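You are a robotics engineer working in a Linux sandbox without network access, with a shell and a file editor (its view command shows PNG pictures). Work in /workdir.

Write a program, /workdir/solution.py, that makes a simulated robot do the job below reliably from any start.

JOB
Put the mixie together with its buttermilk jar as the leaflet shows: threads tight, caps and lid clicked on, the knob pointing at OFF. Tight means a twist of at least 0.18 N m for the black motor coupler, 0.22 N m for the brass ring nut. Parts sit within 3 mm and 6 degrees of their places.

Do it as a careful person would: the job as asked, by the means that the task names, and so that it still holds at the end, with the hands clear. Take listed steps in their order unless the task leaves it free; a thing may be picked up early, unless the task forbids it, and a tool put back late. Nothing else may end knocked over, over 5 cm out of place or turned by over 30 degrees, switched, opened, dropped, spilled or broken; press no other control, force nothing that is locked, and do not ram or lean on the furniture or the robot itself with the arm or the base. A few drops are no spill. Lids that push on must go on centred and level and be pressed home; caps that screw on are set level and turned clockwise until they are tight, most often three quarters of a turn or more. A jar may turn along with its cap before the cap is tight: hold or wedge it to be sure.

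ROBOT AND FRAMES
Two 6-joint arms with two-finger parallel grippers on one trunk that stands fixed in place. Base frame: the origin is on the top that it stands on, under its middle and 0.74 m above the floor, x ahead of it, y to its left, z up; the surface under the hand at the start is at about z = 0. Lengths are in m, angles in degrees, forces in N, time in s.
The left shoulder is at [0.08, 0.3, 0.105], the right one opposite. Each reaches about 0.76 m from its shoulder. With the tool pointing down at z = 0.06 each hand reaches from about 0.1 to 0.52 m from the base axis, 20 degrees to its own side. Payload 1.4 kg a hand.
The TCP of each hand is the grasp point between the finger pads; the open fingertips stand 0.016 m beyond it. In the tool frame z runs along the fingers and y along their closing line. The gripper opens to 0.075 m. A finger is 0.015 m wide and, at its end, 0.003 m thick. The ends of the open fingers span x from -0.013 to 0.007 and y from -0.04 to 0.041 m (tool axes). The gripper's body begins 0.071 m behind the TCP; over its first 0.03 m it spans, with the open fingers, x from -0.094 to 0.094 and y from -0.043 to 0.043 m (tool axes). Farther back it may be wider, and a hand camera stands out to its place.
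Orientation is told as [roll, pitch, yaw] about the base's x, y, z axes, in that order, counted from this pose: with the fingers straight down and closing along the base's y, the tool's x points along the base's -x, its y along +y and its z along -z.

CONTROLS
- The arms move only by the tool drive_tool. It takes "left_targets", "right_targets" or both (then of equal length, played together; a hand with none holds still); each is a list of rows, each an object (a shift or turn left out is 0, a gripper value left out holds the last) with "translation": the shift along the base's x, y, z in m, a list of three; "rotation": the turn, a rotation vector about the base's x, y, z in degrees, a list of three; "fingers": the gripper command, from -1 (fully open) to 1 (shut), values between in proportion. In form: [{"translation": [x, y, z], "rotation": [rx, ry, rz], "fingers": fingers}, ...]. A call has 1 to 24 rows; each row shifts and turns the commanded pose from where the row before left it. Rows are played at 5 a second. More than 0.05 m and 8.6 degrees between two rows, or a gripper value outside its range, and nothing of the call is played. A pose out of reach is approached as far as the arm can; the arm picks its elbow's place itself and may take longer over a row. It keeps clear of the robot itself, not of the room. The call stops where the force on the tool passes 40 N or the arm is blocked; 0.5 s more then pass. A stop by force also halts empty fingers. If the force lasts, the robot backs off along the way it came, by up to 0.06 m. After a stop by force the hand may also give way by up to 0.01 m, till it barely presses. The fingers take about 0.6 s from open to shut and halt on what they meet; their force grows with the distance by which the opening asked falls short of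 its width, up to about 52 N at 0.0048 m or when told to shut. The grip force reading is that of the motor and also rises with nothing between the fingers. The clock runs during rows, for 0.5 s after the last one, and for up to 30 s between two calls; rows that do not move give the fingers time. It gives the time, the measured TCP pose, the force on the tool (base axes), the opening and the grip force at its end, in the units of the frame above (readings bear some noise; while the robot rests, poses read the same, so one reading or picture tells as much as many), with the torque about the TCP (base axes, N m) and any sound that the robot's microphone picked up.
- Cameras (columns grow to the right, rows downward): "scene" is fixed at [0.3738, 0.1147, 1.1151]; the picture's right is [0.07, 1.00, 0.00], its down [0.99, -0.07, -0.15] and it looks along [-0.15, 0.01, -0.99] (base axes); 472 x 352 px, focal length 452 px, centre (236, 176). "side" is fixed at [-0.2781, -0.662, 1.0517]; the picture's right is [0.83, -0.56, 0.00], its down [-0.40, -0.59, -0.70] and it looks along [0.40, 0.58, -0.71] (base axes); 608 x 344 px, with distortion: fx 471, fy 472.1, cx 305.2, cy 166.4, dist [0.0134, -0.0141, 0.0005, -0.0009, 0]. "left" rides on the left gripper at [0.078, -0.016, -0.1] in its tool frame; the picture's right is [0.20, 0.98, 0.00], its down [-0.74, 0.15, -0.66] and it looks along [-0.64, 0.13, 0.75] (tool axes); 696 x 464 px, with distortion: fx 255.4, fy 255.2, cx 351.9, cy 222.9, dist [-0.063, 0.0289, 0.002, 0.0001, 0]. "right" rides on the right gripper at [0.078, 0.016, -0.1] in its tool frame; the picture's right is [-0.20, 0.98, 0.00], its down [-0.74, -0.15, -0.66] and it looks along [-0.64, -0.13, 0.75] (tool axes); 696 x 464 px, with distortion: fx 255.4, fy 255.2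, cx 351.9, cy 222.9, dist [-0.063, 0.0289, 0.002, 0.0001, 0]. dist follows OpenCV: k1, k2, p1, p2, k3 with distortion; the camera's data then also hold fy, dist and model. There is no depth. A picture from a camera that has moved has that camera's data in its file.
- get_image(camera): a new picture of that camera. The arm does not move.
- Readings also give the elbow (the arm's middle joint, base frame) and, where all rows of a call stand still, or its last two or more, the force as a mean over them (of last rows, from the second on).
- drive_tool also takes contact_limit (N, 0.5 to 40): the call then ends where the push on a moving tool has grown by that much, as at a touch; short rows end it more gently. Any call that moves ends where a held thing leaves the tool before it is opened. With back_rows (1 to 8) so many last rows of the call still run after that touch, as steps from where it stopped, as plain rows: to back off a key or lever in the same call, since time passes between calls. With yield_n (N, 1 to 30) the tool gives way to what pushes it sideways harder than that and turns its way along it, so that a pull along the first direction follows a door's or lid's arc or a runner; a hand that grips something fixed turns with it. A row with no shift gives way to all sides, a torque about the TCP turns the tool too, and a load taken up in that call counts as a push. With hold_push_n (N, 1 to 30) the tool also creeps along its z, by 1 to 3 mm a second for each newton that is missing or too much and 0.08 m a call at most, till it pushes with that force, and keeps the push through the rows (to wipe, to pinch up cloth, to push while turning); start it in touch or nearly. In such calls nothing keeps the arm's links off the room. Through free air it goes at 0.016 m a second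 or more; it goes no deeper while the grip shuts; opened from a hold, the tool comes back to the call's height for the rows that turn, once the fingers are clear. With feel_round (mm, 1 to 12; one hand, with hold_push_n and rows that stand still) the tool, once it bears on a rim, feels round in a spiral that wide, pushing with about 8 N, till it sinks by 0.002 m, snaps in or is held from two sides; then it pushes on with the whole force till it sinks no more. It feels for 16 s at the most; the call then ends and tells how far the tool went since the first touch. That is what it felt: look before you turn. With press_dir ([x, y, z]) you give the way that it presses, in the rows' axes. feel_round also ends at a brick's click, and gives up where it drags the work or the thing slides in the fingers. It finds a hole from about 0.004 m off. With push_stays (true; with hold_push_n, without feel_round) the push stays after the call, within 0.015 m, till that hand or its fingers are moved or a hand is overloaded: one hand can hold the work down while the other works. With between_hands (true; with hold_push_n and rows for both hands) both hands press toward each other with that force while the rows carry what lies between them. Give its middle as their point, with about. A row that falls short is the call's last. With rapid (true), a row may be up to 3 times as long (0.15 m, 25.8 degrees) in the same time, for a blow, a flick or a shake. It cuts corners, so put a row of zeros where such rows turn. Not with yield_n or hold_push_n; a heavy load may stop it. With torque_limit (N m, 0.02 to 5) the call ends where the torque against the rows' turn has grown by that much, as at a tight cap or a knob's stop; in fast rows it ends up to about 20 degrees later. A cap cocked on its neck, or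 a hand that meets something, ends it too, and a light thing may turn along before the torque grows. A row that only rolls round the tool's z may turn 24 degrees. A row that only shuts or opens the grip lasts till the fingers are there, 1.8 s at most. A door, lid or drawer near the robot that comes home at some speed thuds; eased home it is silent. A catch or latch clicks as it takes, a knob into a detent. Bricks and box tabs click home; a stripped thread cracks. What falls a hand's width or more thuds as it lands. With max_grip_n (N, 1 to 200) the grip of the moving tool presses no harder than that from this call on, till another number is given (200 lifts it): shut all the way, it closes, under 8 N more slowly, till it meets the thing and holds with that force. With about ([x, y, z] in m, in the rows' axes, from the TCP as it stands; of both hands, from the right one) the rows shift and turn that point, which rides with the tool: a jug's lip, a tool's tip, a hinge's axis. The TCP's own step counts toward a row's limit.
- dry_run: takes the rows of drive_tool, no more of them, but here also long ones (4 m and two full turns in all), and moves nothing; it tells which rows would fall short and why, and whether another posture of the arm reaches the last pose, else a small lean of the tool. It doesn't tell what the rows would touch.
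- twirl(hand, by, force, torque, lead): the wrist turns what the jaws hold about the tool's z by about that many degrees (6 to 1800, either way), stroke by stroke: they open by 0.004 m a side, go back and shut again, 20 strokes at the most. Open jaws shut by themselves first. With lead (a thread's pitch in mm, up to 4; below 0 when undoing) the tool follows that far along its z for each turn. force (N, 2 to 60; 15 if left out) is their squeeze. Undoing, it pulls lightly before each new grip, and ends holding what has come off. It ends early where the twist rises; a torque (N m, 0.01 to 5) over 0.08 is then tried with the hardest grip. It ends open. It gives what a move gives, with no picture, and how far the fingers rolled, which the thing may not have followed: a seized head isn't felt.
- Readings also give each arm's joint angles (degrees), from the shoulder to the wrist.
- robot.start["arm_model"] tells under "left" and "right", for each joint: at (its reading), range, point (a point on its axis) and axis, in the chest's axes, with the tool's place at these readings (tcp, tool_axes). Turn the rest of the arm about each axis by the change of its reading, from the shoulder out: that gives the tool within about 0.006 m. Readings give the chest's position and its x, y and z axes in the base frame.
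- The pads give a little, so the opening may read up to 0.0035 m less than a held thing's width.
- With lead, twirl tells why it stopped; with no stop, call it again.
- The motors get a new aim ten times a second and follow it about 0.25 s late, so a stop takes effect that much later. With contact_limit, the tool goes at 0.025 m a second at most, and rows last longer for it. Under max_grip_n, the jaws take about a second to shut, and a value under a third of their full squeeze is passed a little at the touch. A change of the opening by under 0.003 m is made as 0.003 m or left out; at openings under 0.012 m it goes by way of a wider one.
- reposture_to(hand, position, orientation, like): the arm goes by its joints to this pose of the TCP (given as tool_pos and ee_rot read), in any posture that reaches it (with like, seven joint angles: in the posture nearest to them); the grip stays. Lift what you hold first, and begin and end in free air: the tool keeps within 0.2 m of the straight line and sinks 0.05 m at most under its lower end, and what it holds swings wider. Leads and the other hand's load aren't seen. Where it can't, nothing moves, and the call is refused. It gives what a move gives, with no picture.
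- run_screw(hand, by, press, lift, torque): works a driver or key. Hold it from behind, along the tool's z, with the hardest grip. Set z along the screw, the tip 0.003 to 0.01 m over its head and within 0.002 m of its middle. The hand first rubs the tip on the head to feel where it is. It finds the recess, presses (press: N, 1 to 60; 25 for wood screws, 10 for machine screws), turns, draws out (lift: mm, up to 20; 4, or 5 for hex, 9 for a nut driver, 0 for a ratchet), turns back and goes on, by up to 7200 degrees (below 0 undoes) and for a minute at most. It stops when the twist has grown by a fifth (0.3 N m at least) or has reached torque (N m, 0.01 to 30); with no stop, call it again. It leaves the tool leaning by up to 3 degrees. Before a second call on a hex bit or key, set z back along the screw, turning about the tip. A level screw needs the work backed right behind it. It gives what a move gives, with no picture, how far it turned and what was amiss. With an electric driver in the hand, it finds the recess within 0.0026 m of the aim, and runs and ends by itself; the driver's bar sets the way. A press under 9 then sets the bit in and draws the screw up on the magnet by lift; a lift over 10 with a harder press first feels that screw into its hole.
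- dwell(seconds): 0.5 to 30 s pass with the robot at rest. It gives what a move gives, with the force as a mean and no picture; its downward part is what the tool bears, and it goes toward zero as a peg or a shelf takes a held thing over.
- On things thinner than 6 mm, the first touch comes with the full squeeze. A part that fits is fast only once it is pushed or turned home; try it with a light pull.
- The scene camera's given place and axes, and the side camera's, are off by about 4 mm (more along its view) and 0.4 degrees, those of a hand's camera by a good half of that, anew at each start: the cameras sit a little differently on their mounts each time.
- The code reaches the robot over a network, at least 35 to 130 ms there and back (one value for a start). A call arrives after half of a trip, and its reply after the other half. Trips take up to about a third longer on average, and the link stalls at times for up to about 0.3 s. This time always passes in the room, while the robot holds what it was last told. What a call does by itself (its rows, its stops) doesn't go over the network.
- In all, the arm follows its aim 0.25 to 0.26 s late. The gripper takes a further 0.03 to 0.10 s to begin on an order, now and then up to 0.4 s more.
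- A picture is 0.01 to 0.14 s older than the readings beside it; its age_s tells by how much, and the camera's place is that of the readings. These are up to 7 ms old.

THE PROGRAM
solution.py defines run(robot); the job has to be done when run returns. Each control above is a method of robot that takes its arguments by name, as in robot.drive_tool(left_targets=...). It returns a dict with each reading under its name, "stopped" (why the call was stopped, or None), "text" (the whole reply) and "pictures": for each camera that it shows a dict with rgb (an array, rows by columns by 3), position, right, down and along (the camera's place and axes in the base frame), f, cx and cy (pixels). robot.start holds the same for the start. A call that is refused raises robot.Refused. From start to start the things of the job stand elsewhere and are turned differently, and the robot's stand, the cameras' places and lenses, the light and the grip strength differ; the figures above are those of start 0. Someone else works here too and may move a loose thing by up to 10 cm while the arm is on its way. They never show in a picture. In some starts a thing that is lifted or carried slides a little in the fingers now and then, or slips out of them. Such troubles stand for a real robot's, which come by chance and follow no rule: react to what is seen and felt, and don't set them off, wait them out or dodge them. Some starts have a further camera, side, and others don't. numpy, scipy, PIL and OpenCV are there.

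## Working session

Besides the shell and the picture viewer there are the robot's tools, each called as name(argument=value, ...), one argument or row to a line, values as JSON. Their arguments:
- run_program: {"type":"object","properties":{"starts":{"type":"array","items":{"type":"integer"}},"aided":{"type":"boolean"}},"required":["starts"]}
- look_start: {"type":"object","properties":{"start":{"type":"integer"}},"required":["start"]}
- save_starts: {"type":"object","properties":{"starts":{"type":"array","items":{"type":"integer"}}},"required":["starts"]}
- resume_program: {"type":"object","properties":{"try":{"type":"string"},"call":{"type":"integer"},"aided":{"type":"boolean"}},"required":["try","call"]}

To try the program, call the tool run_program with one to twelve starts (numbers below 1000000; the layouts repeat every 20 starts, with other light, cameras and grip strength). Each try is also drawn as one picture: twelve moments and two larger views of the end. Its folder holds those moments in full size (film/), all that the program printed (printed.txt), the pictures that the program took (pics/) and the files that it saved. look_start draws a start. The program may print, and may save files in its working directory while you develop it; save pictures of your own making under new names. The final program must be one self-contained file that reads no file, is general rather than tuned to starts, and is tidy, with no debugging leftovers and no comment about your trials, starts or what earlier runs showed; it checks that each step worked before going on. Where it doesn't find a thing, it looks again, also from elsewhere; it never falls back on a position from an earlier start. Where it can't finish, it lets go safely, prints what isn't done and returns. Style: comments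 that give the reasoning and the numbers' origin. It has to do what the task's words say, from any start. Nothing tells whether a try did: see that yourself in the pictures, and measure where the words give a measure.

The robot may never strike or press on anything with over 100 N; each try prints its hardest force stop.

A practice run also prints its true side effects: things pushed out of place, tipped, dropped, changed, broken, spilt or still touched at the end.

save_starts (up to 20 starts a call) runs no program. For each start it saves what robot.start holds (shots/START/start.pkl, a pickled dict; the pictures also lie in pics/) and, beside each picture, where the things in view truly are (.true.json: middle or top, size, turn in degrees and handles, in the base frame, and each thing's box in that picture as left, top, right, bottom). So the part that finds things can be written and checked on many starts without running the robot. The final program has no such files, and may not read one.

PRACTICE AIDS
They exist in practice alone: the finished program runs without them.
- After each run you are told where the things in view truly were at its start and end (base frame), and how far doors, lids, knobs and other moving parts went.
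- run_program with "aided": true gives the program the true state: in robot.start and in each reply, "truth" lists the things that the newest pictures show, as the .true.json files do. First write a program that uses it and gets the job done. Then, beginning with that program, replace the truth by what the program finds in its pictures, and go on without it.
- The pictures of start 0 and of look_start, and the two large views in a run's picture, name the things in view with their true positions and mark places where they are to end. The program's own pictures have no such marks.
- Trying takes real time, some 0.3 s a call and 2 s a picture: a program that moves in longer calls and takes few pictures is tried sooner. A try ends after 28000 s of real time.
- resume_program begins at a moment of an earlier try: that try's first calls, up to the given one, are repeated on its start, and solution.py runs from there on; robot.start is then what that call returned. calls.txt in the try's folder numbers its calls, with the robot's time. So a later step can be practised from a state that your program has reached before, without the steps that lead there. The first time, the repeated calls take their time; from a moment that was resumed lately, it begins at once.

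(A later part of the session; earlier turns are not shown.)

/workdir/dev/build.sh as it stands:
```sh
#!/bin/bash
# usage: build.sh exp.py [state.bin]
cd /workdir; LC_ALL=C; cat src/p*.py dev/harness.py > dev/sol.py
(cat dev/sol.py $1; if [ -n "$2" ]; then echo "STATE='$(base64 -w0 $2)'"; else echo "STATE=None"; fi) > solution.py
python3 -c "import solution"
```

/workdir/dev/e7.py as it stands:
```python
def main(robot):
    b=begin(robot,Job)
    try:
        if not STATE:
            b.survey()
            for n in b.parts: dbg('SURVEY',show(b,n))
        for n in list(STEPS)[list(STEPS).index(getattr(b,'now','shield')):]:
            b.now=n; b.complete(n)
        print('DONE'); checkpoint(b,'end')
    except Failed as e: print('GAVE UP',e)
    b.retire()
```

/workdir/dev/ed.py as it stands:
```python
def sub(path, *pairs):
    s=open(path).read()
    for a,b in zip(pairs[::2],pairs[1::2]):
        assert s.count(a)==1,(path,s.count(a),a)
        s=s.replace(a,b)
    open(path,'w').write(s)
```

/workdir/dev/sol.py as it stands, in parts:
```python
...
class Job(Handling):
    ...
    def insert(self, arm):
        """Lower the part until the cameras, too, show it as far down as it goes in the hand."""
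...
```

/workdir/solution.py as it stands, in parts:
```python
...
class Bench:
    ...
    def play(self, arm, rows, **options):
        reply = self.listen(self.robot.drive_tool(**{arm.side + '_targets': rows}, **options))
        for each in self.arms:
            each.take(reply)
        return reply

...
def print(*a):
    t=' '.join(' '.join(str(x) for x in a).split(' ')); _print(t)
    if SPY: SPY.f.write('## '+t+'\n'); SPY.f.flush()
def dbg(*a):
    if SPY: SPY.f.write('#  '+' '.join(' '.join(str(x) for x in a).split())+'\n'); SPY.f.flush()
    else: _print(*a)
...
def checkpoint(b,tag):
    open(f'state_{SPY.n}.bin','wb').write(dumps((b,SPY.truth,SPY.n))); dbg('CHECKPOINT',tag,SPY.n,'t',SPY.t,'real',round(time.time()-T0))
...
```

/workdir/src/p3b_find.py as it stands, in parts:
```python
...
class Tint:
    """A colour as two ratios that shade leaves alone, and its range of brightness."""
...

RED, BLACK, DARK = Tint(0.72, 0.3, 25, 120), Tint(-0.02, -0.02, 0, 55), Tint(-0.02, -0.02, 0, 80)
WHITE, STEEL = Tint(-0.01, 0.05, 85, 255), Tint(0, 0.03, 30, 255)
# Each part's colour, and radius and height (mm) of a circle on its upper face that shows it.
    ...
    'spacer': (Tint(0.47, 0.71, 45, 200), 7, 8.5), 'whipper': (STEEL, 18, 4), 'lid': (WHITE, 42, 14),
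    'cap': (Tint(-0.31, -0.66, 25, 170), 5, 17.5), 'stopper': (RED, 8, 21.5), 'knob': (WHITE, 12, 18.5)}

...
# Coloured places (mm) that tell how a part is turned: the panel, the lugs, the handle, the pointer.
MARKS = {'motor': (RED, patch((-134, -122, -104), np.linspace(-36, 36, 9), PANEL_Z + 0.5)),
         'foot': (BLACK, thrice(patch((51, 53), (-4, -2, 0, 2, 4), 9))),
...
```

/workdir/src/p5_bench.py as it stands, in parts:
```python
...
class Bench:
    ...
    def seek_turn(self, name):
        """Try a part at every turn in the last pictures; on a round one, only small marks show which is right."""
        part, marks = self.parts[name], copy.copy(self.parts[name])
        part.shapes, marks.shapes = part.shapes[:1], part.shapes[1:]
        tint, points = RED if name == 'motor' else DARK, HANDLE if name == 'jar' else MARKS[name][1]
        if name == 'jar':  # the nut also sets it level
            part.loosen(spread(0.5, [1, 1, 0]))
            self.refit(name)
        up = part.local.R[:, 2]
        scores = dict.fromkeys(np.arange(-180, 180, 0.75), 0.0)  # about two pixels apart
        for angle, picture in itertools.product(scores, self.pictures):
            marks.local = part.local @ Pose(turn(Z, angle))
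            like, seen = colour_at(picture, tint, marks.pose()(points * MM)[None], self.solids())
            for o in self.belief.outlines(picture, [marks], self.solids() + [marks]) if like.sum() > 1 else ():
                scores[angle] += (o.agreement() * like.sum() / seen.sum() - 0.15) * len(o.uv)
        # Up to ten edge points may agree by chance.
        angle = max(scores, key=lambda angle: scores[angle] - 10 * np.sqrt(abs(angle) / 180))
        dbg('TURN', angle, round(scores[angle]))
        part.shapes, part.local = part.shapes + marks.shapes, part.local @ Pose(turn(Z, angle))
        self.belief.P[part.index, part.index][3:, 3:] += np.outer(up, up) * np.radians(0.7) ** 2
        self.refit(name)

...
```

```bash
cd /workdir; cat src/p6_handling.py
```

```text
# ---------------------------------------------------------------- the leaflet

class Step:
    """One picture of the leaflet. Lengths are given in mm, as measured on the parts.

    fit: 'loose' drops into place, 'thread' is screwed, 'tight' is pushed on, 'snap' also clicks.
    base, seat: the part that this one is centred on, and its place in that part's frame.
    entry: how far over its seat it first meets its guide; rest: where it stops if merely set down;
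    clear: from where up it is free of everything.
    width, depth: the size between the pads, and how far over the part's bottom the fingers end.
    squeeze: grip force in N. leans: the range of tool leans that leaves the hand room.
    repeat: the turn after which the part looks the same again (0: any).
    span: the gap at which both fingertips stand on the part's top, to press it.
    """

    def __init__(self, fit, base, seat, entry, rest, clear, width, depth, squeeze, leans=(8, 36), repeat=0, span=5):
        self.fit, self.base, self.squeeze, self.leans, self.repeat = fit, base, squeeze, leans, repeat
        self.seat = (np.array(seat) if np.ndim(seat) else seat * Z) * MM
        self.entry, self.rest, self.clear, self.width, self.depth = np.array([entry, rest, clear, width, depth]) * MM
        self.span = span * MM
        self.push = {'loose': 12, 'thread': 4}.get(fit, 24)  # N at the most; beyond that the pads slide down the part


STEPS = {
    'shield': Step('loose', 'motor', 100, 17, 0, 17, 37.8, 1.5, 20),
    'coupler': Step('thread', 'motor', 108, 9, 4, 9, 32, 6, 25),
    'spindle': Step('loose', 'motor', 119, 8, 0, 8, 8, 24, 30),
    'foot': Step('loose', 'motor', 100, 54, 0, 94, 28.4, 47, 50, repeat=120),
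    'seal': Step('tight', 'foot', 43.3, 21.7, 19.7, 52, 51.8, 0, 40, span=37),
    'jar': Step('loose', 'foot', 48.7, 15.3, 0, 46, 3, 48, 50, repeat=360),
    'nut': Step('thread', 'foot', 52, 13, 6, 65, 43.6, 4, 25, (16, 20)),
    'spacer': Step('loose', 'spindle', 46.5, 29.5, 0, 52, 20, 1.5, 20, (18, 30)),
    'whipper': Step('loose', 'spindle', 54.5, 21.5, 0, 44, 17.6, 5, 25, (18, 32)),
    'cap': Step('snap', 'spindle', 66.5, 9.5, 2, 32, 22, 3, 45, (20, 40)),
    'lid': Step('snap', 'jar', 62, 6, 2, 6, 36, 17, 50, (20, 40), span=24.5),
    'stopper': Step('snap', 'lid', 19.5, 8, 2, 8, 31.8, 9.5, 45, (20, 40)),
    'knob': Step('snap', 'motor', (KNOB_X, 0, PANEL_Z), 10, 2.5, 10, 36, 4, 45, repeat=360),
}
JAR_SLOPE = 9.5  # degrees by which the jar's wall widens upward
TRAY_LEAN = 38  # beyond this lean the hand's camera would come down on a tray's rim
SIDES = (0, 0, 60, -60, 0, 95, -95, 30)  # from which side each new try at a step prefers to take the part
SURE = 0.88  # nineteen in twenty true sightings are better than this
SLIP = spread([2.5, 0.2, 2.5], [0.5, 5, 0.5])  # between the pads a part can slide and swivel
NUDGE = spread([1.5, 1.5, 3], 2.5)  # a part that is let go may sink and settle


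def tool_yaw(pose):
    return wrap(heading(pose.R[:, 1]) - 90)


def grips(name, yaw, lean):
    """Tool poses in the part's frame. The jar is too wide for the fingers and is taken by its wall."""
    # A leaning fingertip dips by its 6 mm half width.
    grip = hand_at(Z * (STEPS[name].depth + (1 + 6 * np.sin(np.radians(lean))) * MM), yaw, lean)
    if name != 'jar':
        return [grip]
    ahead, aside = turn(Z, yaw)[:, :2].T
    return [grip.turned(turn(ahead, -s * JAR_SLOPE), grip(TIP)).shifted(s * 55.5 * MM * aside) for s in (1, -1)]


# ---------------------------------------------------------------- finding, taking and setting down

class Handling(Bench):
    def __init__(self, robot):
        super().__init__(robot)
        self.homes, self.attempt = {}, 0

    def outlooks(self, everywhere):
        """Postures from which the hands' cameras overlook the table, 30 mm over the highest loose thing."""
        views = [(0.38, 0.42, 0), (0.23, 0.44, 0), (0.25, 0.27, -45), (0.37, 0.16, 0), (0.24, 0.1, 0)]
        if everywhere:
            views += [(0.2, 0.15, -100), (0.22, 0.46, 100), (0.42, 0.3, -70), (0.42, 0.3, 70), (0.3, 0.3, 0)]
        for arm in self.arms:
            for x, y, yaw in views:
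                yield arm, arm.lean_to(hand_at(np.array([x, arm.sign * y, 0.15]), arm.sign * yaw, 0))

    def look_from(self, arm, q, names):
        self.make_way(arm, arm.model(q)[0])
        self.travel(arm, q, None if arm.held else FULL_GAP)
        self.pictures, self.agreement = [self.snap(arm)], {}
        self.scan(self.pictures[0], names)
        self.refit('motor')

    def survey(self):
        for arm in self.arms:
            self.hoist(arm, arm.pose(), [0.15 - arm.tip()[2]])
        for arm, q in self.outlooks(False):
            self.look_from(arm, q, list(SHAPES))
        for name in SHAPES:
            if self.trust[name] < SURE:
                self.find(name)
        self.homes = {name: self.parts[name].pose().p for name in STEPS}

    def find(self, name):
        """Seek a part that is not where it was: in the last pictures, then from elsewhere."""
        dbg('FIND', name)
        last = self.parts[name].pose().p if name in self.parts else np.zeros(3)
        views = [(arm, arm.q) for arm in self.arms if apart(arm.tip(), last) < 0.2]
        views += sorted(self.outlooks(True), key=lambda v: apart(v[0].nominal(v[1]).p, last) + bool(v[0].held))
        self.trust[name] = 0.0
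        for arm, q in views:
            if self.trust[name] < SURE + 0.03 * self.attempt and self.clearance(arm, q, self.posts(), []) > ROOM / 2:
                self.look_from(arm, q, [name])
        if not self.trust[name]:
            raise Missing(name, 'is nowhere to be seen')

    def watch(self, arms, name, doubt=None):
        """Look, follow up the things that were moved, and give up the present move if it depends on one."""
        self.look(arms, name, doubt)
        needed = [name, 'motor']
        strays = {n: self.parts[n].pose().p for n in self.loose()
                  if self.agreement.get(n, 1) < (0.55 if n in needed else 0.3) * USUAL[n]}
        unseen = list(strays)
        self.trust.update({n: 0.0 if n in strays else max(self.trust[n], self.agreement.get(n, 0) / USUAL[n])
                           for n in self.loose()})
        for picture in self.pictures:
            found = self.scan(picture, unseen, 0.14)
            unseen = [n for n in unseen if n not in found]
        if len(unseen) < len(strays):
            self.refit(name)
        for n in needed:
            if n in strays and apart(strays[n], self.parts[n].pose().p) > 5 * MM:
                raise Failed(f'the {n} was moved')
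        for n in needed[:1 + (apart(arms[0].tip(), self.parts['motor'].pose().p) < 0.03)]:
            if self.agreement.get(n, 1) < 0.3 * USUAL[n]:
                raise Missing(n)

    def plan(self, arm, name, pose, goals, leans, cramped, push=0):
        """Cost and pose of the easiest grip on the part at `pose` that also reaches `goals(grip)`.

        Where the first goal is `cramped`, the hand's room is checked there as well.
        """
        mounted = pose.p[2] > 0.09
        posts = self.posts(self.parts if mounted else [name])
        gap = STEPS[name].width + 12 * MM
        best, found = np.inf, None
        liked = SIDES[self.attempt]
        for lean in range(leans[0], min(leans[1], 90 if mounted else TRAY_LEAN) + 1, 2):
            for off in sorted(range(-105, 106, 15), key=abs):
                for grip in grips(name, arm.bearing(pose.p) + off - heading(pose.R[:, 0]), lean):
                    ends = goals(grip)
                    askew = wrap(tool_yaw(ends[0]) - arm.bearing(ends[0].p))
                    cost = lean / 4 + ((off - liked) / 60) ** 2 + (askew / 30) ** 2
                    qs = []
                    for target in ends + [(pose @ grip).shifted((0.012 if mounted else 0.03) * Z), pose @ grip]:
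                        qs.append(arm.reach(target) if cost < best else None)
                        # Near full stretch, a few millimetres more take many degrees of the elbow.
                        if qs[-1] is None or arm.beyond(qs[-1]) > -np.radians(2) or qs[-1][ELBOW] < np.radians(35):
                            break
                    else:
                        free = self.clearance(arm, np.array(qs[-2:] + qs[:cramped]), posts, [], table=False, gap=gap)
                        cost += np.maximum(15 - free / MM, 0).sum() / 3 + 0.4 * max(push - arm.strength(qs[0]), 0)
                        if free.min() > 2 * MM and cost < best:
                            best, found = cost, grip
        return best, found

    def opening(self, name):
        """The gap that frees a part. Round the nut, the jar leaves the fingers next to no room."""
        mounted = self.parts[name].pose().p[2] > 0.035
        return STEPS[name].width + (16 if not mounted else 5 if name == 'nut' else 10) * MM

    def clamp(self, arm, name):
        step = STEPS[name]
        self.drive(arm, [], gap=0, still=4, max_grip_n=step.squeeze)
        if not max(step.width - 7 * MM, 0.7 * MM) < arm.gap < step.width + 3 * MM:
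            self.drive(arm, [], gap=self.opening(name), still=4)
            raise Failed(f'the fingers do not close on the {name}')

    def take(self, arm, name, grip):
        step, part, gap = STEPS[name], self.parts[name], self.opening(name)
        dbg('grip', name, arm.side, round(tool_yaw(part.pose() @ grip)), round(angle_between(grip.R[:, 2], -Z)))
        top = size_of(name)[1] - step.depth
        hover = self.headroom(arm, part.pose() @ grip, top + 0.03, gap=gap)
        self.make_way(arm, part.pose() @ grip)
        self.travel(arm, arm.lean_to((part.pose() @ grip).shifted(hover * Z)), gap)
        self.watch([arm], name, NUDGE)
        if part.parent is None and name not in self.agreement:
            raise Missing(name, 'is out of sight')
        self.hoist(arm, part.pose() @ grip, ladder(hover, top + 7 * MM, 20 * MM))
        self.watch([arm], name)
        self.settle(arm, (part.pose() @ grip).shifted(4 * MM * Z), 3 * MM)
        self.watch([arm], name)
        self.settle(arm, part.pose() @ grip, 0.8 * MM)
        self.clamp(arm, name)
        arm.held, arm.held_gap = part, arm.gap
        part.attach(arm)
        # The pads centre the part and stand it square between them.
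        part.loosen(spread([0.4, 2, 0.3], [2, 0.7, 2]))
        if name != 'jar':
            up = part.local.R[:, 2]
            square = Pose(swing(up, up * [1, 0, 1]) @ part.local.R, part.local.p * [1, 0, 1])
            part.expect(square, spread([99, 0.3, 99], [0.5, 99, 5]))

    def lift(self, arm):
        self.rise(arm, 0.035)
        self.watch([arm], arm.held.name, SLIP)

    def release(self, arm, name, onto):
        part, arm.held = self.parts[name], None
        part.attach(onto)
        part.loosen(spread([0.7, 0.7, 1], 1.5))
        self.slide(arm, [arm.pose()], gap=self.opening(name), still=4)
        self.rise(arm, size_of(name)[1] - STEPS[name].depth + 0.02)

    def free_spots(self, name):
        """Places on the trays that other parts have left; those of the rings have pegs."""
        radius = size_of(name)[0]
        posts = np.vstack([self.posts([name])] + [(*self.homes[n], 0.015) for n in ('seal', 'spacer')])
        for home in self.homes.values():
            middle = np.mean([p for p in self.homes.values() if apart(p, home) < 0.25], 0)
            # A part's place is at least 35 mm from its tray's rim; a wider part is set farther in.
            spot = home + unit((middle - home) * [1, 1, 0]) * 1.5 * max(radius - 0.03, 0)
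            if room_at(spot, posts) > radius + 0.012:
                yield spot

    def standing(self, arm, name, spot, grip, off=0):
        """The tool pose that stands a part on `spot`; one with a marked side is turned as it will be needed."""
        spin = heading(self.parts['motor'].pose().R[:, 0])
        if STEPS[name].repeat != 360:
            spin = arm.bearing(spot) - tool_yaw(grip)
        return Pose(turn(Z, spin + off), spot) @ grip

    def set_down(self, arm, spots):
        """Stand the held part on the first of these places where the hand has room."""
        part = arm.held
        for spot, off in itertools.product(spots, (0, 25, -25, 50, -50)):
            q = arm.reach(self.standing(arm, part.name, spot, part.local.inv(), off))
            if q is not None and self.clearance(arm, q, self.posts(), [], table=False, gap=arm.gap + 0.012) > 0:
                break
        else:
            raise Failed(f'there is no room to set the {part.name} down')
        self.make_way(arm, arm.model(q)[0])
        self.travel(arm, arm.lean_to(arm.model(q)[0].shifted(0.035 * Z)))
        self.look([arm], part.name, SLIP)
        # The last 5 mm only load the soft joints, by about 3 N.
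        self.hoist(arm, self.standing(arm, part.name, spot, part.local.inv(), off), ladder(0.03, -0.005, 6 * MM))
        self.release(arm, part.name, None)
        self.watch([arm], part.name, NUDGE)
```

```bash
cd /workdir; cat src/p7_job.py
```

```text
# ---------------------------------------------------------------- putting it together

TIGHT = 0.36  # N m beyond the friction; the task asks for 0.18 and 0.22, and readings scatter by 0.05
PITCH = {'coupler': 1 * MM, 'nut': 2 * MM}
LEAD = {'jar': 2.5}  # degrees by which it is set ahead, since the nut drags it back by 2 to 5
FIRM = 34  # N; push fits take up to about 25


class Undone(Failed):
    def __init__(self, name):
        super().__init__(f'the {name} has left its place')
        self.name = name


class Job(Handling):
    # ---- where a part goes

    def seat(self, name):
        """The part's final place, plumb under the mouth of its guide."""
        step = STEPS[name]
        return self.parts[step.base].pose()(step.seat + step.entry * Z) - step.entry * Z

    def seated(self, arm, name, grip, off=0):
        """The tool's pose with the part home, heading `off` degrees beside the arm as far as symmetry allows."""
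        repeat, motor, p = STEPS[name].repeat, self.parts['motor'].pose(), self.seat(name)
        spin = wrap(arm.bearing(p) + off - tool_yaw(motor @ grip))
        if repeat:
            spin = repeat * round(spin / repeat) + LEAD.get(name, 0)
        return Pose(motor.R @ turn(Z, spin), p) @ grip

    def goal(self, arm, rise=0.0, off=0):
        return self.seated(arm, arm.held.name, arm.held.local.inv(), off).shifted(rise * Z)

    def miss(self, name):
        return self.parts[name].pose().p - self.seat(name)

    def on_guide(self, name):
        miss, step = self.miss(name), STEPS[name]
        return np.hypot(*miss[:2]) < 3 * MM and -4 * MM < miss[2] < max(step.entry - 2.5 * MM, step.rest + MM)

    def engaged(self, name):
        """Beside its guide a part would be over 10 mm off the axis, so it is on it, however badly."""
        miss = self.miss(name)
        return np.hypot(*miss[:2]) < 10 * MM and miss[2] < STEPS[name].entry - 1.5 * MM

    def twist(self, name):
        """By how many degrees the part is turned from the way that the leaflet shows."""
        R, repeat = self.parts['motor'].pose().R.T @ self.parts[name].pose().R, STEPS[name].repeat
        return (heading(R[:, 0]) + repeat / 2) % repeat - repeat / 2 if repeat else 0

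    def is_home(self, name):
        """A first try has to leave room for the cameras' error. A click proves the height; too low is an error."""
        miss, tilt = self.miss(name), angle_between(self.parts[name].pose().R[:, 2], Z)
        dbg('HOME?', name, miss * 1e3, round(tilt, 1), round(self.twist(name), 1))
        leeway = 3 * MM if self.attempt or self.clicked else 2.5 * MM
        near = max(np.hypot(*miss[:2]), miss[2] * (not self.clicked), -0.6 * miss[2]) < leeway
        return near and tilt < 4 and abs(self.twist(name) - LEAD.get(name, 0)) < 4

    def read_heading(self):
        """Look straight at the motor's panel, which tells how the keyed parts have to be turned."""
        panel = self.seat('knob')
        arm = min(self.arms, key=lambda arm: apart(arm.points[0], panel))
        eye = panel + self.parts['motor'].pose().R @ [-0.04, 0.04 * arm.sign, 0.17]
        self.look_from(arm, self.viewpoint(arm, panel, eye, []), [])
        self.seek_turn('motor')

    # ---- fetching

    def best_grip(self, name, pose, push):
        """Cost, arm and grip of the easiest way to bring the part from `pose` to its seat."""
        step, options = STEPS[name], []
        for arm in self.arms:
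            def goals(grip):
                home = self.seated(arm, name, grip)
                swung = [self.seated(arm, name, grip, off) for off in (-24, 24) if step.fit == 'thread']
                return [home, home.shifted((step.entry + 4 * MM) * Z)] + swung

            cost, grip = self.plan(arm, name, pose, goals, step.leans, name == 'knob', push)
            options.append((cost + 20 * apart(arm.points[0], self.seat(name)), arm, grip))
        return min(options, key=lambda option: option[0])

    def relay(self, name):
        """One hand brings a part to a place from which the other can mount it."""
        pose, options = self.parts[name].pose(), []
        between = np.array([0.2, 0, 0])  # both hands reach best just ahead of the trunk
        for spot in sorted(self.free_spots(name), key=lambda spot: apart(spot, between)):
            onward = self.best_grip(name, Pose(self.parts['motor'].pose().R, spot), 0)[0]
            for arm in self.arms if onward < np.inf else ():
                cost, grip = self.plan(arm, name, pose, lambda g: [self.standing(arm, name, spot, g)], (8, 36), True)
                options += [(cost + onward, arm, grip, spot)] if grip else []
            if len(options) > 1:
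                break
        if not options:
            raise Missing(name, 'is out of both hands\' reach')
        _, arm, grip, spot = min(options, key=lambda option: option[0])
        self.take(arm, name, grip)
        self.lift(arm)
        self.set_down(arm, [spot])

    def fetch(self, name):
        step = STEPS[name]
        push = step.push if self.on_guide(name) else 0.6 * step.push
        for _ in range(2):
            _, arm, grip = self.best_grip(name, self.parts[name].pose(), push)
            if grip is not None:
                self.take(arm, name, grip)
                return arm
            if not self.engaged(name):
                self.relay(name)
        raise Failed(f'no hand can bring the {name} to its place')

    def holds_well(self, arm):
        """Whether the part still sits in the fingers so that it can be mounted."""
        step, grip = STEPS[arm.held.name], arm.held.local.inv()
        lean = np.degrees(np.arctan2(-grip.R[2, 0], -grip.R[2, 2]))
        least = step.leans[0] - (3 if step.fit == 'thread' else 8)
        return least < lean < step.leans[1] + 3 and arm.reach(self.goal(arm, step.entry)) is not None

    # ---- fitting

    def stand_by(self, arm):
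        """The other hand watches the work from the side."""
        name, other = arm.held.name, self.other(arm)
        step = STEPS[name]
        target = self.seat(name) + max(step.entry, step.depth) * Z
        sweep = [(0, 0), (step.clear + 0.03, 0)] + [(0, -56), (0, 56)] * (step.fit == 'thread')
        postures = [arm.lean_to(self.goal(arm, rise, off)) for rise, off in sweep]
        in_jar = name == 'nut' or step.base == 'spindle'
        eye = target + turn(Z, arm.bearing(target) - 90 * arm.sign) @ ([0.11, 0, 0.17] if in_jar else [0.17, 0, 0.1])
        self.travel(other, self.viewpoint(other, target, eye, postures), FULL_GAP)

    def present(self, arm):
        """Bring the held part right over its guide."""
        part, both = arm.held, [arm, self.other(arm)]
        name, step = part.name, STEPS[part.name]
        self.make_way(arm, self.goal(arm))
        self.travel(arm, arm.lean_to(self.goal(arm, step.clear + 0.025)))
        self.watch([arm], name, SLIP)
        if not self.holds_well(arm):
            raise Failed(f'the {name} has slid in the fingers')
        self.stand_by(arm)
        self.watch(both, name, SLIP)
        self.hoist(arm, self.goal(arm), ladder(step.clear + 0.025, step.entry + 0.008))
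        self.watch(both, name, SLIP)
        if name == 'foot':  # its lugs have to meet the motor's slots
            self.seek_turn(name)
        for _ in range(4):
            self.settle(arm, self.goal(arm, step.entry + 4 * MM), 0.5 * MM, part.local.p)
            self.watch(both, name, SLIP)
            dbg('miss', self.miss(name) * 1e3)
            if np.hypot(*self.miss(name)[:2]) < 0.6 * MM:
                break

    def bear(self, arm, rises, forces, step=7 * MM):
        """Go through these heights over the seat while the held part exerts these forces."""
        off = wrap(tool_yaw(arm.pose()) - arm.bearing(self.seat(arm.held.name)))
        goal = self.goal(arm, 0, off)
        return self.drive(arm, [arm.aim(goal.shifted(rise * Z), force, arm.held.local.p)
                                for rise, force in zip(rises, forces)], step=step)

    def lower(self, arm, push):
        """Feel the part down its guide: where it sticks, rock it and push harder. Tells the last push."""
        name, step = arm.held.name, STEPS[arm.held.name]
        floor = {'thread': step.rest, 'snap': -20 * MM}.get(step.fit, 0.8 * MM)
        most = np.clip(arm.strength(arm.q), 4, step.push)
        push, stuck = min(push, most), 0
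        for _ in range(30):
            rise = self.miss(name)[2]
            lead = min(8 * MM, max(rise - step.rest, 0) + 4 * MM)
            self.bear(arm, np.linspace(rise, rise - lead, 4)[1:], [-push * Z] * 3)
            now = self.miss(name)[2]
            dbg('lower', self.miss(name) * 1e3, round(push), round(arm.force[2]))
            # The arm and its pads give, unread, by about 0.2 mm for each N.
            if now < floor - 0.2 * MM * push or step.fit == 'snap' and self.clicked:
                break
            if now > rise - 2.5 * MM:
                stuck += 1
                # A hard push is only for a part that has found its guide.
                if stuck > 2 and push >= (most if now < step.entry - 1.5 * MM else 4):
                    break
                if stuck <= 2:
                    star = ring_of(1.5 * stuck, -4, 6)[[0, 3, 1, 4, 2, 5]]
                    self.bear(arm, [now] * 7, [*star, -4 * Z], step=25 * MM)
                push = min(most, push + 4 * (self.miss(name)[2] > now - 2.5 * MM))
        self.bear(arm, self.miss(name)[2] + np.array([0.08, 0.16]) * MM * push, [-push / 2 * Z, -Z])
        return push

    def insert(self, arm):
        """Lower the part until the cameras, too, show it as far down as it goes in the hand."""
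        name, step, push = arm.held.name, STEPS[arm.held.name], 0
        for _ in range(3):
            push = self.lower(arm, push) + 6
            # The parts below have some play, and the motor may give way.
            for below in {step.base, 'motor'}:
                self.parts[below].loosen(spread([0.3, 0.3, 0.05], [0.05, 0.05, 0.3]))
            self.look([arm, self.other(arm)], name, SLIP)
            if not self.on_guide(name):
                raise Failed(f'the {name} does not enter its place')
            if step.fit != 'tight' or self.miss(name)[2] < 1.2 * MM:
                break

    def press(self, name):
        """Push a part home from above with the fingertips, where the pads could not hold it hard enough.

        Tells whether it had the full push.
        """
        step, part, height = STEPS[name], self.parts[name], size_of(name)[1]
        raised = part.pose().shifted((height - step.depth) * Z)
        options = [(*self.plan(arm, name, raised, lambda g: [raised @ g], step.leans, False, FIRM), arm)
                   for arm in self.arms]
        _, grip, arm = min(options, key=lambda option: option[0])
        if grip is None:
            raise Failed(f'no hand can press the {name}')

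        def over(rise):
            R = (raised @ grip).R
            return Pose(R, part.pose()(height * Z) + rise * Z - R @ HEEL)

        self.make_way(arm, over(0))
        self.travel(arm, arm.lean_to(over(self.headroom(arm, over(0), 0.02, gap=step.span))), step.span)
        self.watch([arm], name)
        self.hoist(arm, over(0), [12 * MM])
        self.watch([arm], name)
        self.settle(arm, over(3 * MM), MM, HEEL)
        push = 0
        for push in ladder(0, FIRM, 4):
            off = arm.pose()(HEEL) - over(0)(HEEL)
            dbg('press', off * 1e3, round(push), arm.force)
            # Unread, the arm gives by up to 0.55 mm for each N; more than that, and the tips have slid off.
            if self.clicked or np.linalg.norm(off) > (6 + 0.55 * push) * MM:
                break
            self.drive(arm, [arm.aim(over(min(off[2], 0)), -push * Z, HEEL)], step=4 * MM)
        self.drive(arm, [arm.aim(over(0), -push / 3 * Z, HEEL), arm.aim(over(2 * MM))], step=7 * MM)
        self.rise(arm, 0.02)
        self.watch([arm, self.other(arm)], name, NUDGE)
        return push == FIRM

    def sweep(self, arm, name, lean, end, by=8):
        """Tool poses round a mounted part, from the present heading to `end`."""
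        base = Pose(None, self.seat(name) + self.miss(name)[2] * Z)
        return [base @ grips(name, yaw, lean)[0] for yaw in ladder(tool_yaw(arm.pose()), end, by)]

    def stroke(self, arm, name, lean, end, drag, torque):
        """Turn the clamped part clockwise; tells whether it stood that torque. `drag` lists the free strokes' twist."""
        # With this light squeeze the pads slip before the thread can take harm.
        poses = self.sweep(arm, name, lean, end)
        reply = self.drive(arm, [arm.aim(pose, -3 * Z) for pose in poses], still=0, torque_limit=0.25)
        dbg('stroke', round(tool_yaw(arm.pose()) - end), arm.torque * 10, bool(reply['stopped']))
        if not reply['stopped'] and arm.torque[2] < np.median(drag) + TIGHT / 2:
            drag.append(arm.torque[2])
            return False
        for pose in self.sweep(arm, name, lean, end - 6, 2):  # each 2 degrees add up to 0.15 N m
            if arm.gap < STEPS[name].width - 7 * MM:
                raise Failed(f'the fingers have slid off the {name}')
            self.drive(arm, [arm.aim(pose, -2 * Z)], still=0, max_grip_n=48)
            dbg('tighten', arm.torque * 10, round(tool_yaw(arm.pose()) - tool_yaw(pose), 1))
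            if arm.torque[2] > np.median(drag) + torque:
                return True
        return False

    def regrip(self, arm, name, lean, end):
        """Open, swing round the part to the heading `end`, and clamp it again."""
        def look():
            self.parts[name].loosen(spread([0.1, 0.1, 0.7], 0.3))
            self.parts[STEPS[name].base].loosen(spread([0.1, 0.1, 0.03], [0.03, 0.03, 0.3]))
            self.parts['jar'].loosen(spread(0.15, [0.2, 0.2, 0.7]) * (name == 'nut'))
            self.look([arm, self.other(arm)], name)

        self.slide(arm, [arm.pose()], gap=STEPS[name].width + 5 * MM)
        if name == 'nut' and arm.sign * (end - tool_yaw(arm.pose())) < 0:  # at that end the hand hides the nut
            look()
        way = self.sweep(arm, name, lean, end)
        self.settle(arm, way[-1], 1.6 * MM, approach=way, hop=3 * MM)
        arm.rest(0.15)
        look()
        self.clamp(arm, name)

    def slacken(self, arm, name, lean, first, last, degrees):
        for _ in range(int(degrees / (first - last)) + 1):
            self.regrip(arm, name, lean, last)
            poses = self.sweep(arm, name, lean, first)
            self.drive(arm, [arm.aim(pose, -3 * Z) for pose in poses], max_grip_n=48, torque_limit=0.8)

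    def screw(self, arm):
        """Turn the part down its thread, stroke by stroke, till it is tight."""
        part, name, step = arm.held, arm.held.name, STEPS[arm.held.name]
        half = next((half for half in range(56, 16, -8)
                     if all(arm.reach(self.goal(arm, 5 * MM, off)) is not None for off in (half, -half))), 16)
        first, last = arm.bearing(self.seat(name)) + np.array([half, -half])
        lean = angle_between(arm.pose().R[:, 2], -Z)
        arm.held = None
        part.attach(self.parts[step.base])
        drag, was_tight, jams = [0.1], False, 0  # the thread's and the wrist's friction show as about 0.1 N m
        for _ in range(2800 // (2 * half)):  # the threads take 3 and 4 turns
            start = tool_yaw(arm.pose())
            stood = self.stroke(arm, name, lean, last, drag, TIGHT + 0.08 * jams)
            turned = max(start - tool_yaw(arm.pose()), 0)
            part.correct(np.r_[-Z * min(max(self.miss(name)[2], 0), PITCH[name] * turned / 360), 0, 0, 0])
            # The hand may have met something; only a twist that comes back after a new grip is the thread's.
            if stood and was_tight and turned < 35:
                return
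            self.regrip(arm, name, lean, first)
            was_tight = stood and self.miss(name)[2] < 2.5 * MM
            jams = jams + 1 if stood and not was_tight else 0
            if jams == 3:
                self.slacken(arm, name, lean, first, last, 60)
                raise Failed(f'the {name} jams on its thread')
            if was_tight and name == 'nut' and not self.jar_is_straight():
                self.slacken(arm, name, lean, first, last, 200)
                raise Undone('jar')
        raise Failed(f'the {name} does not come tight')

    def jar_is_straight(self):
        """The nut may drag the jar round in its last turn."""
        self.seek_turn('jar')
        return abs(self.twist('jar')) < (4.5 if self.attempt < 4 else 5.5)

    def mount(self, name):
        """One try at a step, from wherever the part now is."""
        step, part = STEPS[name], self.parts[name]
        checkpoint(self, name)
        if step.repeat and part.parent is None:
            self.read_heading()
        arm = part.parent if part.parent in self.arms else self.fetch(name)
        if not self.engaged(name):
            self.clicked = False
            self.lift(arm)
            self.present(arm)
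        else:
            self.stand_by(arm)
            angles = ladder(0, LEAD.get(name, 0) - self.twist(name), 6)
            self.slide(arm, [arm.pose().turned(turn(Z, angle), self.seat(name)) for angle in angles])
        checkpoint(self, name + ' over')
        self.insert(arm)
        checkpoint(self, name + ' down')
        if step.fit == 'thread':
            self.screw(arm)
        if step.fit == 'loose':
            part.correct(np.r_[arm.pose().R.T @ Z * -self.miss(name)[2], 0, 0, 0])  # it sinks as it is let go
        self.release(arm, name, self.parts[step.base])
        self.watch([arm, self.other(arm)], name, NUDGE)
        # The seal swivels between the pads, so one side of it is left up to 2 mm high.
        proud = step.fit == 'tight' or step.fit == 'snap' and not self.clicked
        pressed = proud and self.on_guide(name) and self.press(name)
        if not self.is_home(name):
            raise Failed(f'the {name} is not home')
        if name == 'nut' and not self.jar_is_straight():
            raise Failed('the jar has turned')
        if step.fit == 'snap' and not self.clicked:
            if not pressed or self.attempt < 3:
                raise Failed(f'the {name} has not clicked')
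            print(f'The {name} was pressed hard several times and looks home, but no click was heard.')

    # ---- the whole job

    def recover(self):
        """Get the hands free after a try that went wrong; a part whose grip won't do is set down."""
        for arm in self.arms:
            arm.trim = np.zeros(6)
            # What is on its guide stays there: pulling at it might lift or drag the whole mixie.
            if arm.held and (self.clicked or self.engaged(arm.held.name)):
                self.release(arm, arm.held.name, self.parts[STEPS[arm.held.name].base])
            self.slide(arm, [arm.pose()], gap=arm.gap + 7 * MM if arm.shut and not arm.held else None, still=4)
            if self.clearance(arm, arm.q, self.posts(), []) < ROOM / 2:
                self.rise(arm, 0.02)
        for arm in self.arms:
            if arm.held and (self.attempt % 3 == 2 or not self.holds_well(arm)):
                self.put_back(arm)

    def put_back(self, arm):
        home = self.homes[arm.held.name]
        self.set_down(arm, sorted(self.free_spots(arm.held.name), key=lambda spot: apart(spot, home)))

    def complete(self, name):
        to_do, trouble, self.clicked = [name], None, False
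        for self.attempt in range(len(SIDES)):
            try:
                if trouble:
                    self.recover()
                if isinstance(trouble, Missing) and self.parts[trouble.name].parent not in self.arms:
                    self.find(trouble.name)
                while to_do:
                    self.mount(to_do[-1])
                    to_do.pop()
                return
            except Failed as error:
                print(f'{name}: {error}')
                trouble = error
                to_do += [error.name] if isinstance(error, Undone) else []
        raise trouble

    def retire(self):
        """Let go of everything and take the hands away."""
        for arm in sorted(self.arms, key=lambda arm: bool(arm.held)):
            try:
                self.recover()
                if arm.held:
                    self.put_back(arm)
                self.park(arm)
            except (Failed, self.robot.Refused) as error:
                print(f'The {arm.side} hand is not put away: {error}.')


def run(robot):
    job, to_do = Job(robot), list(STEPS)
    try:
        job.survey()
        while to_do:
            job.complete(to_do[0])
            to_do.pop(0)
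        print('The mixie is put together.')
    except (Failed, robot.Refused) as error:
        print(f'Not done: {", ".join(to_do)} ({error}).')
    job.retire()
```

```bash
cd /workdir; cat dev/ed.py; python3 - <<'E'
import sys; sys.path.insert(0,'dev')
from ed import sub
sub('src/p3b_find.py',"RED, BLACK, DARK = Tint(0.72, 0.3, 25, 120), Tint(-0.02, -0.02, 0, 55), Tint(-0.02, -0.02, 0, 80)\nWHITE, STEEL = Tint(-0.01, 0.05, 85, 255), Tint(0, 0.03, 30, 255)",
"RED, BLACK, DARK = Tint(0.72, 0.3, 25, 120), Tint(-0.02, -0.02, 0, 55), Tint(-0.02, -0.02, 0, 80)\nDEEP_RED, WHITE, STEEL = Tint(0.95, 0.4, 25, 120), Tint(-0.01, 0.05, 85, 255), Tint(0, 0.03, 30, 255)",
"""    'cap': (Tint(-0.31, -0.66, 25, 170), 5, 17.5), 'stopper': (RED, 8, 21.5), 'knob': (WHITE, 12, 18.5)}""",
"""    'cap': (Tint(-0.31, -0.66, 25, 170), 5, 17.5), 'stopper': (Tint(0.58, 0.28, 25, 120), 8, 21.5),
    'knob': (WHITE, 12, 18.5)}""",
"MARKS = {'motor': (RED, patch","MARKS = {'motor': (DEEP_RED, patch")
sub('src/p5_bench.py',"tint, points = RED if name == 'motor' else DARK","tint, points = DEEP_RED if name == 'motor' else DARK")
E
dev/build.sh dev/e7.py; cat dev/c2.py | head -50; cat dev/sk3.py | head -60
```

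```text
def sub(path, *pairs):
    s=open(path).read()
    for a,b in zip(pairs[::2],pairs[1::2]):
        assert s.count(a)==1,(path,s.count(a),a)
        s=s.replace(a,b)
    open(path,'w').write(s)
from c1 import *
rec=[]
def test(s,b,p,T,tag,tol):
    so=[x for a in b.arms for x in [a.hand]+a.fingers]
    for n in SHAPES:
        f=sightings(p,n,.012 if n in('seal','spacer') else 0 if n=='motor' else .004,so); t=true_pose(T[n])
        _,seen=colour_at(p,RED,t(ring_of(*FACES[n][1:])[None]*MM),so+[x for k,x in b.parts.items() if k!=n]); d=t.p-p.camera.pose().p; vis=seen.mean()>.9 and np.hypot(*d[:2])<1.2*-d[2] and np.hypot(*d[:2])<.27
        good=[(a,q) for a,q in f if np.linalg.norm(q.p-t.p)<tol]
        if vis or good: rec.append((n,'T',good[0][0] if good else 0,s,tag,wrap(heading(good[0][1].R[:,0])-heading(t.R[:,0])) if good else 0,vis))
        for a,q in f:
            if np.linalg.norm(q.p-t.p)>=tol: rec.append((n,'F',a,s,tag,min(T,key=lambda k:np.linalg.norm(true_pose(T[k]).p-q.p))+str(q.p*1e3),0))
t0=time.time(); k=0
for s in list(range(0,40,3))+[11]:
    b=bench(s); T=truth(s)
    for a in b.arms: test(s,b,Picture(b.robot.start['pictures'][a.side],a.camera,a.fingers),T,a.side,.03); k+=1
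    if s in (0,9,11):
        for n,t in T.items(): b.add(n,true_pose(t),spread([1,1,.2],[.1,.1,1]))
        for i,(h,rd,d) in list(enumerate(pickle.load(open(f'runs/005_start{s}/log.pkl','rb'))))[::4]:
            a=getattr(b,h); [x.take(rd) for x in b.arms if x.side+'_tool_pos' in rd]; p=Picture(d,a.camera,a.fingers); b.belief.fit([p],list(b.parts.values()),b.solids()); test(s,b,p,T,i,.012); k+=1
print((time.time()-t0)/k); np.set_printoptions(precision=2)
for n in SHAPES:
    t=[r for r in rec if r[0]==n and r[1]=='T']; v=[r[2] for r in t if r[6]]; f=sorted([r for r in rec if r[0]==n and r[1]=='F'],key=lambda r:-r[2])
    y=np.array([r[5] for r in t if r[2]>.4]); y=wrap(y*3)/3 if n=='foot' else y
    print(n,len(v),np.percentile(v,[0,10,25,50,100]),'F',[(round(r[2],2),)+r[3:6] for r in f[:2]],np.sort(np.abs(y))[[len(y)//2,-2,-1]] if n in MARKS and len(y)>1 else '')
import sys; sys.path.insert(0,'/workdir/dev')
from ov import *
L=[]; sol.dbg=lambda *a:L.append(a)
for run in sys.argv[1:]:
    o=[]
    for k in (2,4):
        e=list(itertools.islice(looks(run),9))[k]; b,b.pictures=restore(e); t0=time.time()
        ns=['motor']+[n for n in ('nut','lid','whipper','seal','spacer','knob','foot','jar') if n in b.parts]
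        def err():
            A=np.array([complex(*b.parts[n].pose().p[:2]) for n in ns]);B=np.array([complex(*true_pose(e['truth'][n]).p[:2]) for n in ns])
            d=np.median(np.degrees(np.angle((A[1:]-A[0])/(B[1:]-B[0]))))
            return round(wrap(heading(b.parts['motor'].pose().R[:,0])-d-90-e['truth']['motor']['yaw']),1)
        a=err(); b.seek_turn('motor'); o.append(f"{a}>{err()} s{L[-1][2]}")
    print(run[4:],' | '.join(o),round(time.time()-t0))
```

```bash
cd /workdir; grep -n "DEEP_RED" src/*.py; cat > dev/final.py <<'E'
"""Build the final solution.py: src/p*.py without the dbg()/checkpoint() lines, with src/head.txt on top."""
import glob,re,ast,sys
s=open('/workdir/src/head.txt').read()+''.join(open(f).read() for f in sorted(glob.glob('/workdir/src/p*.py')))
lines=[l for l in s.split('\n') if not re.match(r'\s*(dbg|checkpoint)\(',l)]
s='\n'.join(lines).rstrip('\n')+'\n'
ast.parse(s)
assert 'dbg' not in s and 'checkpoint' not in s
for i,l in enumerate(s.split('\n')):
    if len(l)>120: print('LONG',i+1,l)
out=sys.argv[1] if len(sys.argv)>1 else '/workdir/solution.py'
open(out,'w').write(s); print(out,len(lines),'lines')
E
ls src; python3 -c "import glob;print(sorted(glob.glob('/workdir/src/p*.py')))"; python3 -m pyflakes --version; python3 -m pycodestyle --version
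```

```text
src/p3b_find.py:21:DEEP_RED, WHITE, STEEL = Tint(0.95, 0.4, 25, 120), Tint(-0.01, 0.05, 85, 255), Tint(0, 0.03, 30, 255)
src/p3b_find.py:37:MARKS = {'motor': (DEEP_RED, patch((-134, -122, -104), np.linspace(-36, 36, 9), PANEL_Z + 0.5)),
src/p5_bench.py:79:        tint, points = DEEP_RED if name == 'motor' else DARK, HANDLE if name == 'jar' else MARKS[name][1]
p1_geom.py
p2_parts.py
p3_belief.py
p3b_find.py
p4_arm.py
p5_bench.py
p6_handling.py
p7_job.py
['/workdir/src/p1_geom.py', '/workdir/src/p2_parts.py', '/workdir/src/p3_belief.py', '/workdir/src/p3b_find.py', '/workdir/src/p4_arm.py', '/workdir/src/p5_bench.py', '/workdir/src/p6_handling.py', '/workdir/src/p7_job.py']
python3.13: No module named pyflakes
python3.13: No module named pycodestyle
```

```bash
cd /workdir; cat > src/head.txt <<'E'
"""Puts the mixie together with its buttermilk jar, in the order of the leaflet.

The arms are soft and their readings are some millimetres and degrees off, while the parts have about
a millimetre of play. So all aiming goes by the two hand cameras: the known outlines of the parts and
fingers are fitted to every picture, which tells where the parts are and calibrates the arms at once.
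For each part one hand fetches it, holds it over its guide and feels it down, while the other watches
from the side. Threads are turned till the wrist feels the twist, push fits are pressed till they click,
and each part is looked at in its place before the next is fetched. A step that fails is tried again
from wherever the part then is.
"""
E
python3 - <<'E'
import sys; sys.path.insert(0,'dev')
from ed import sub
sub('src/p7_job.py',"""    except (Failed, robot.Refused) as error:
        print(f'Not done""","""    except Exception as error:  # whatever went wrong, the hands have to let go safely
        print(f'Not done""",
"""            except (Failed, self.robot.Refused) as error:
                print(f'The {arm.side} hand""","""            except Exception as error:
                print(f'The {arm.side} hand""")
E
python3 dev/final.py /tmp/fin.py; dev/build.sh dev/e7.py; cp -r src old/src_029
```

```text
/tmp/fin.py 1930 lines
```

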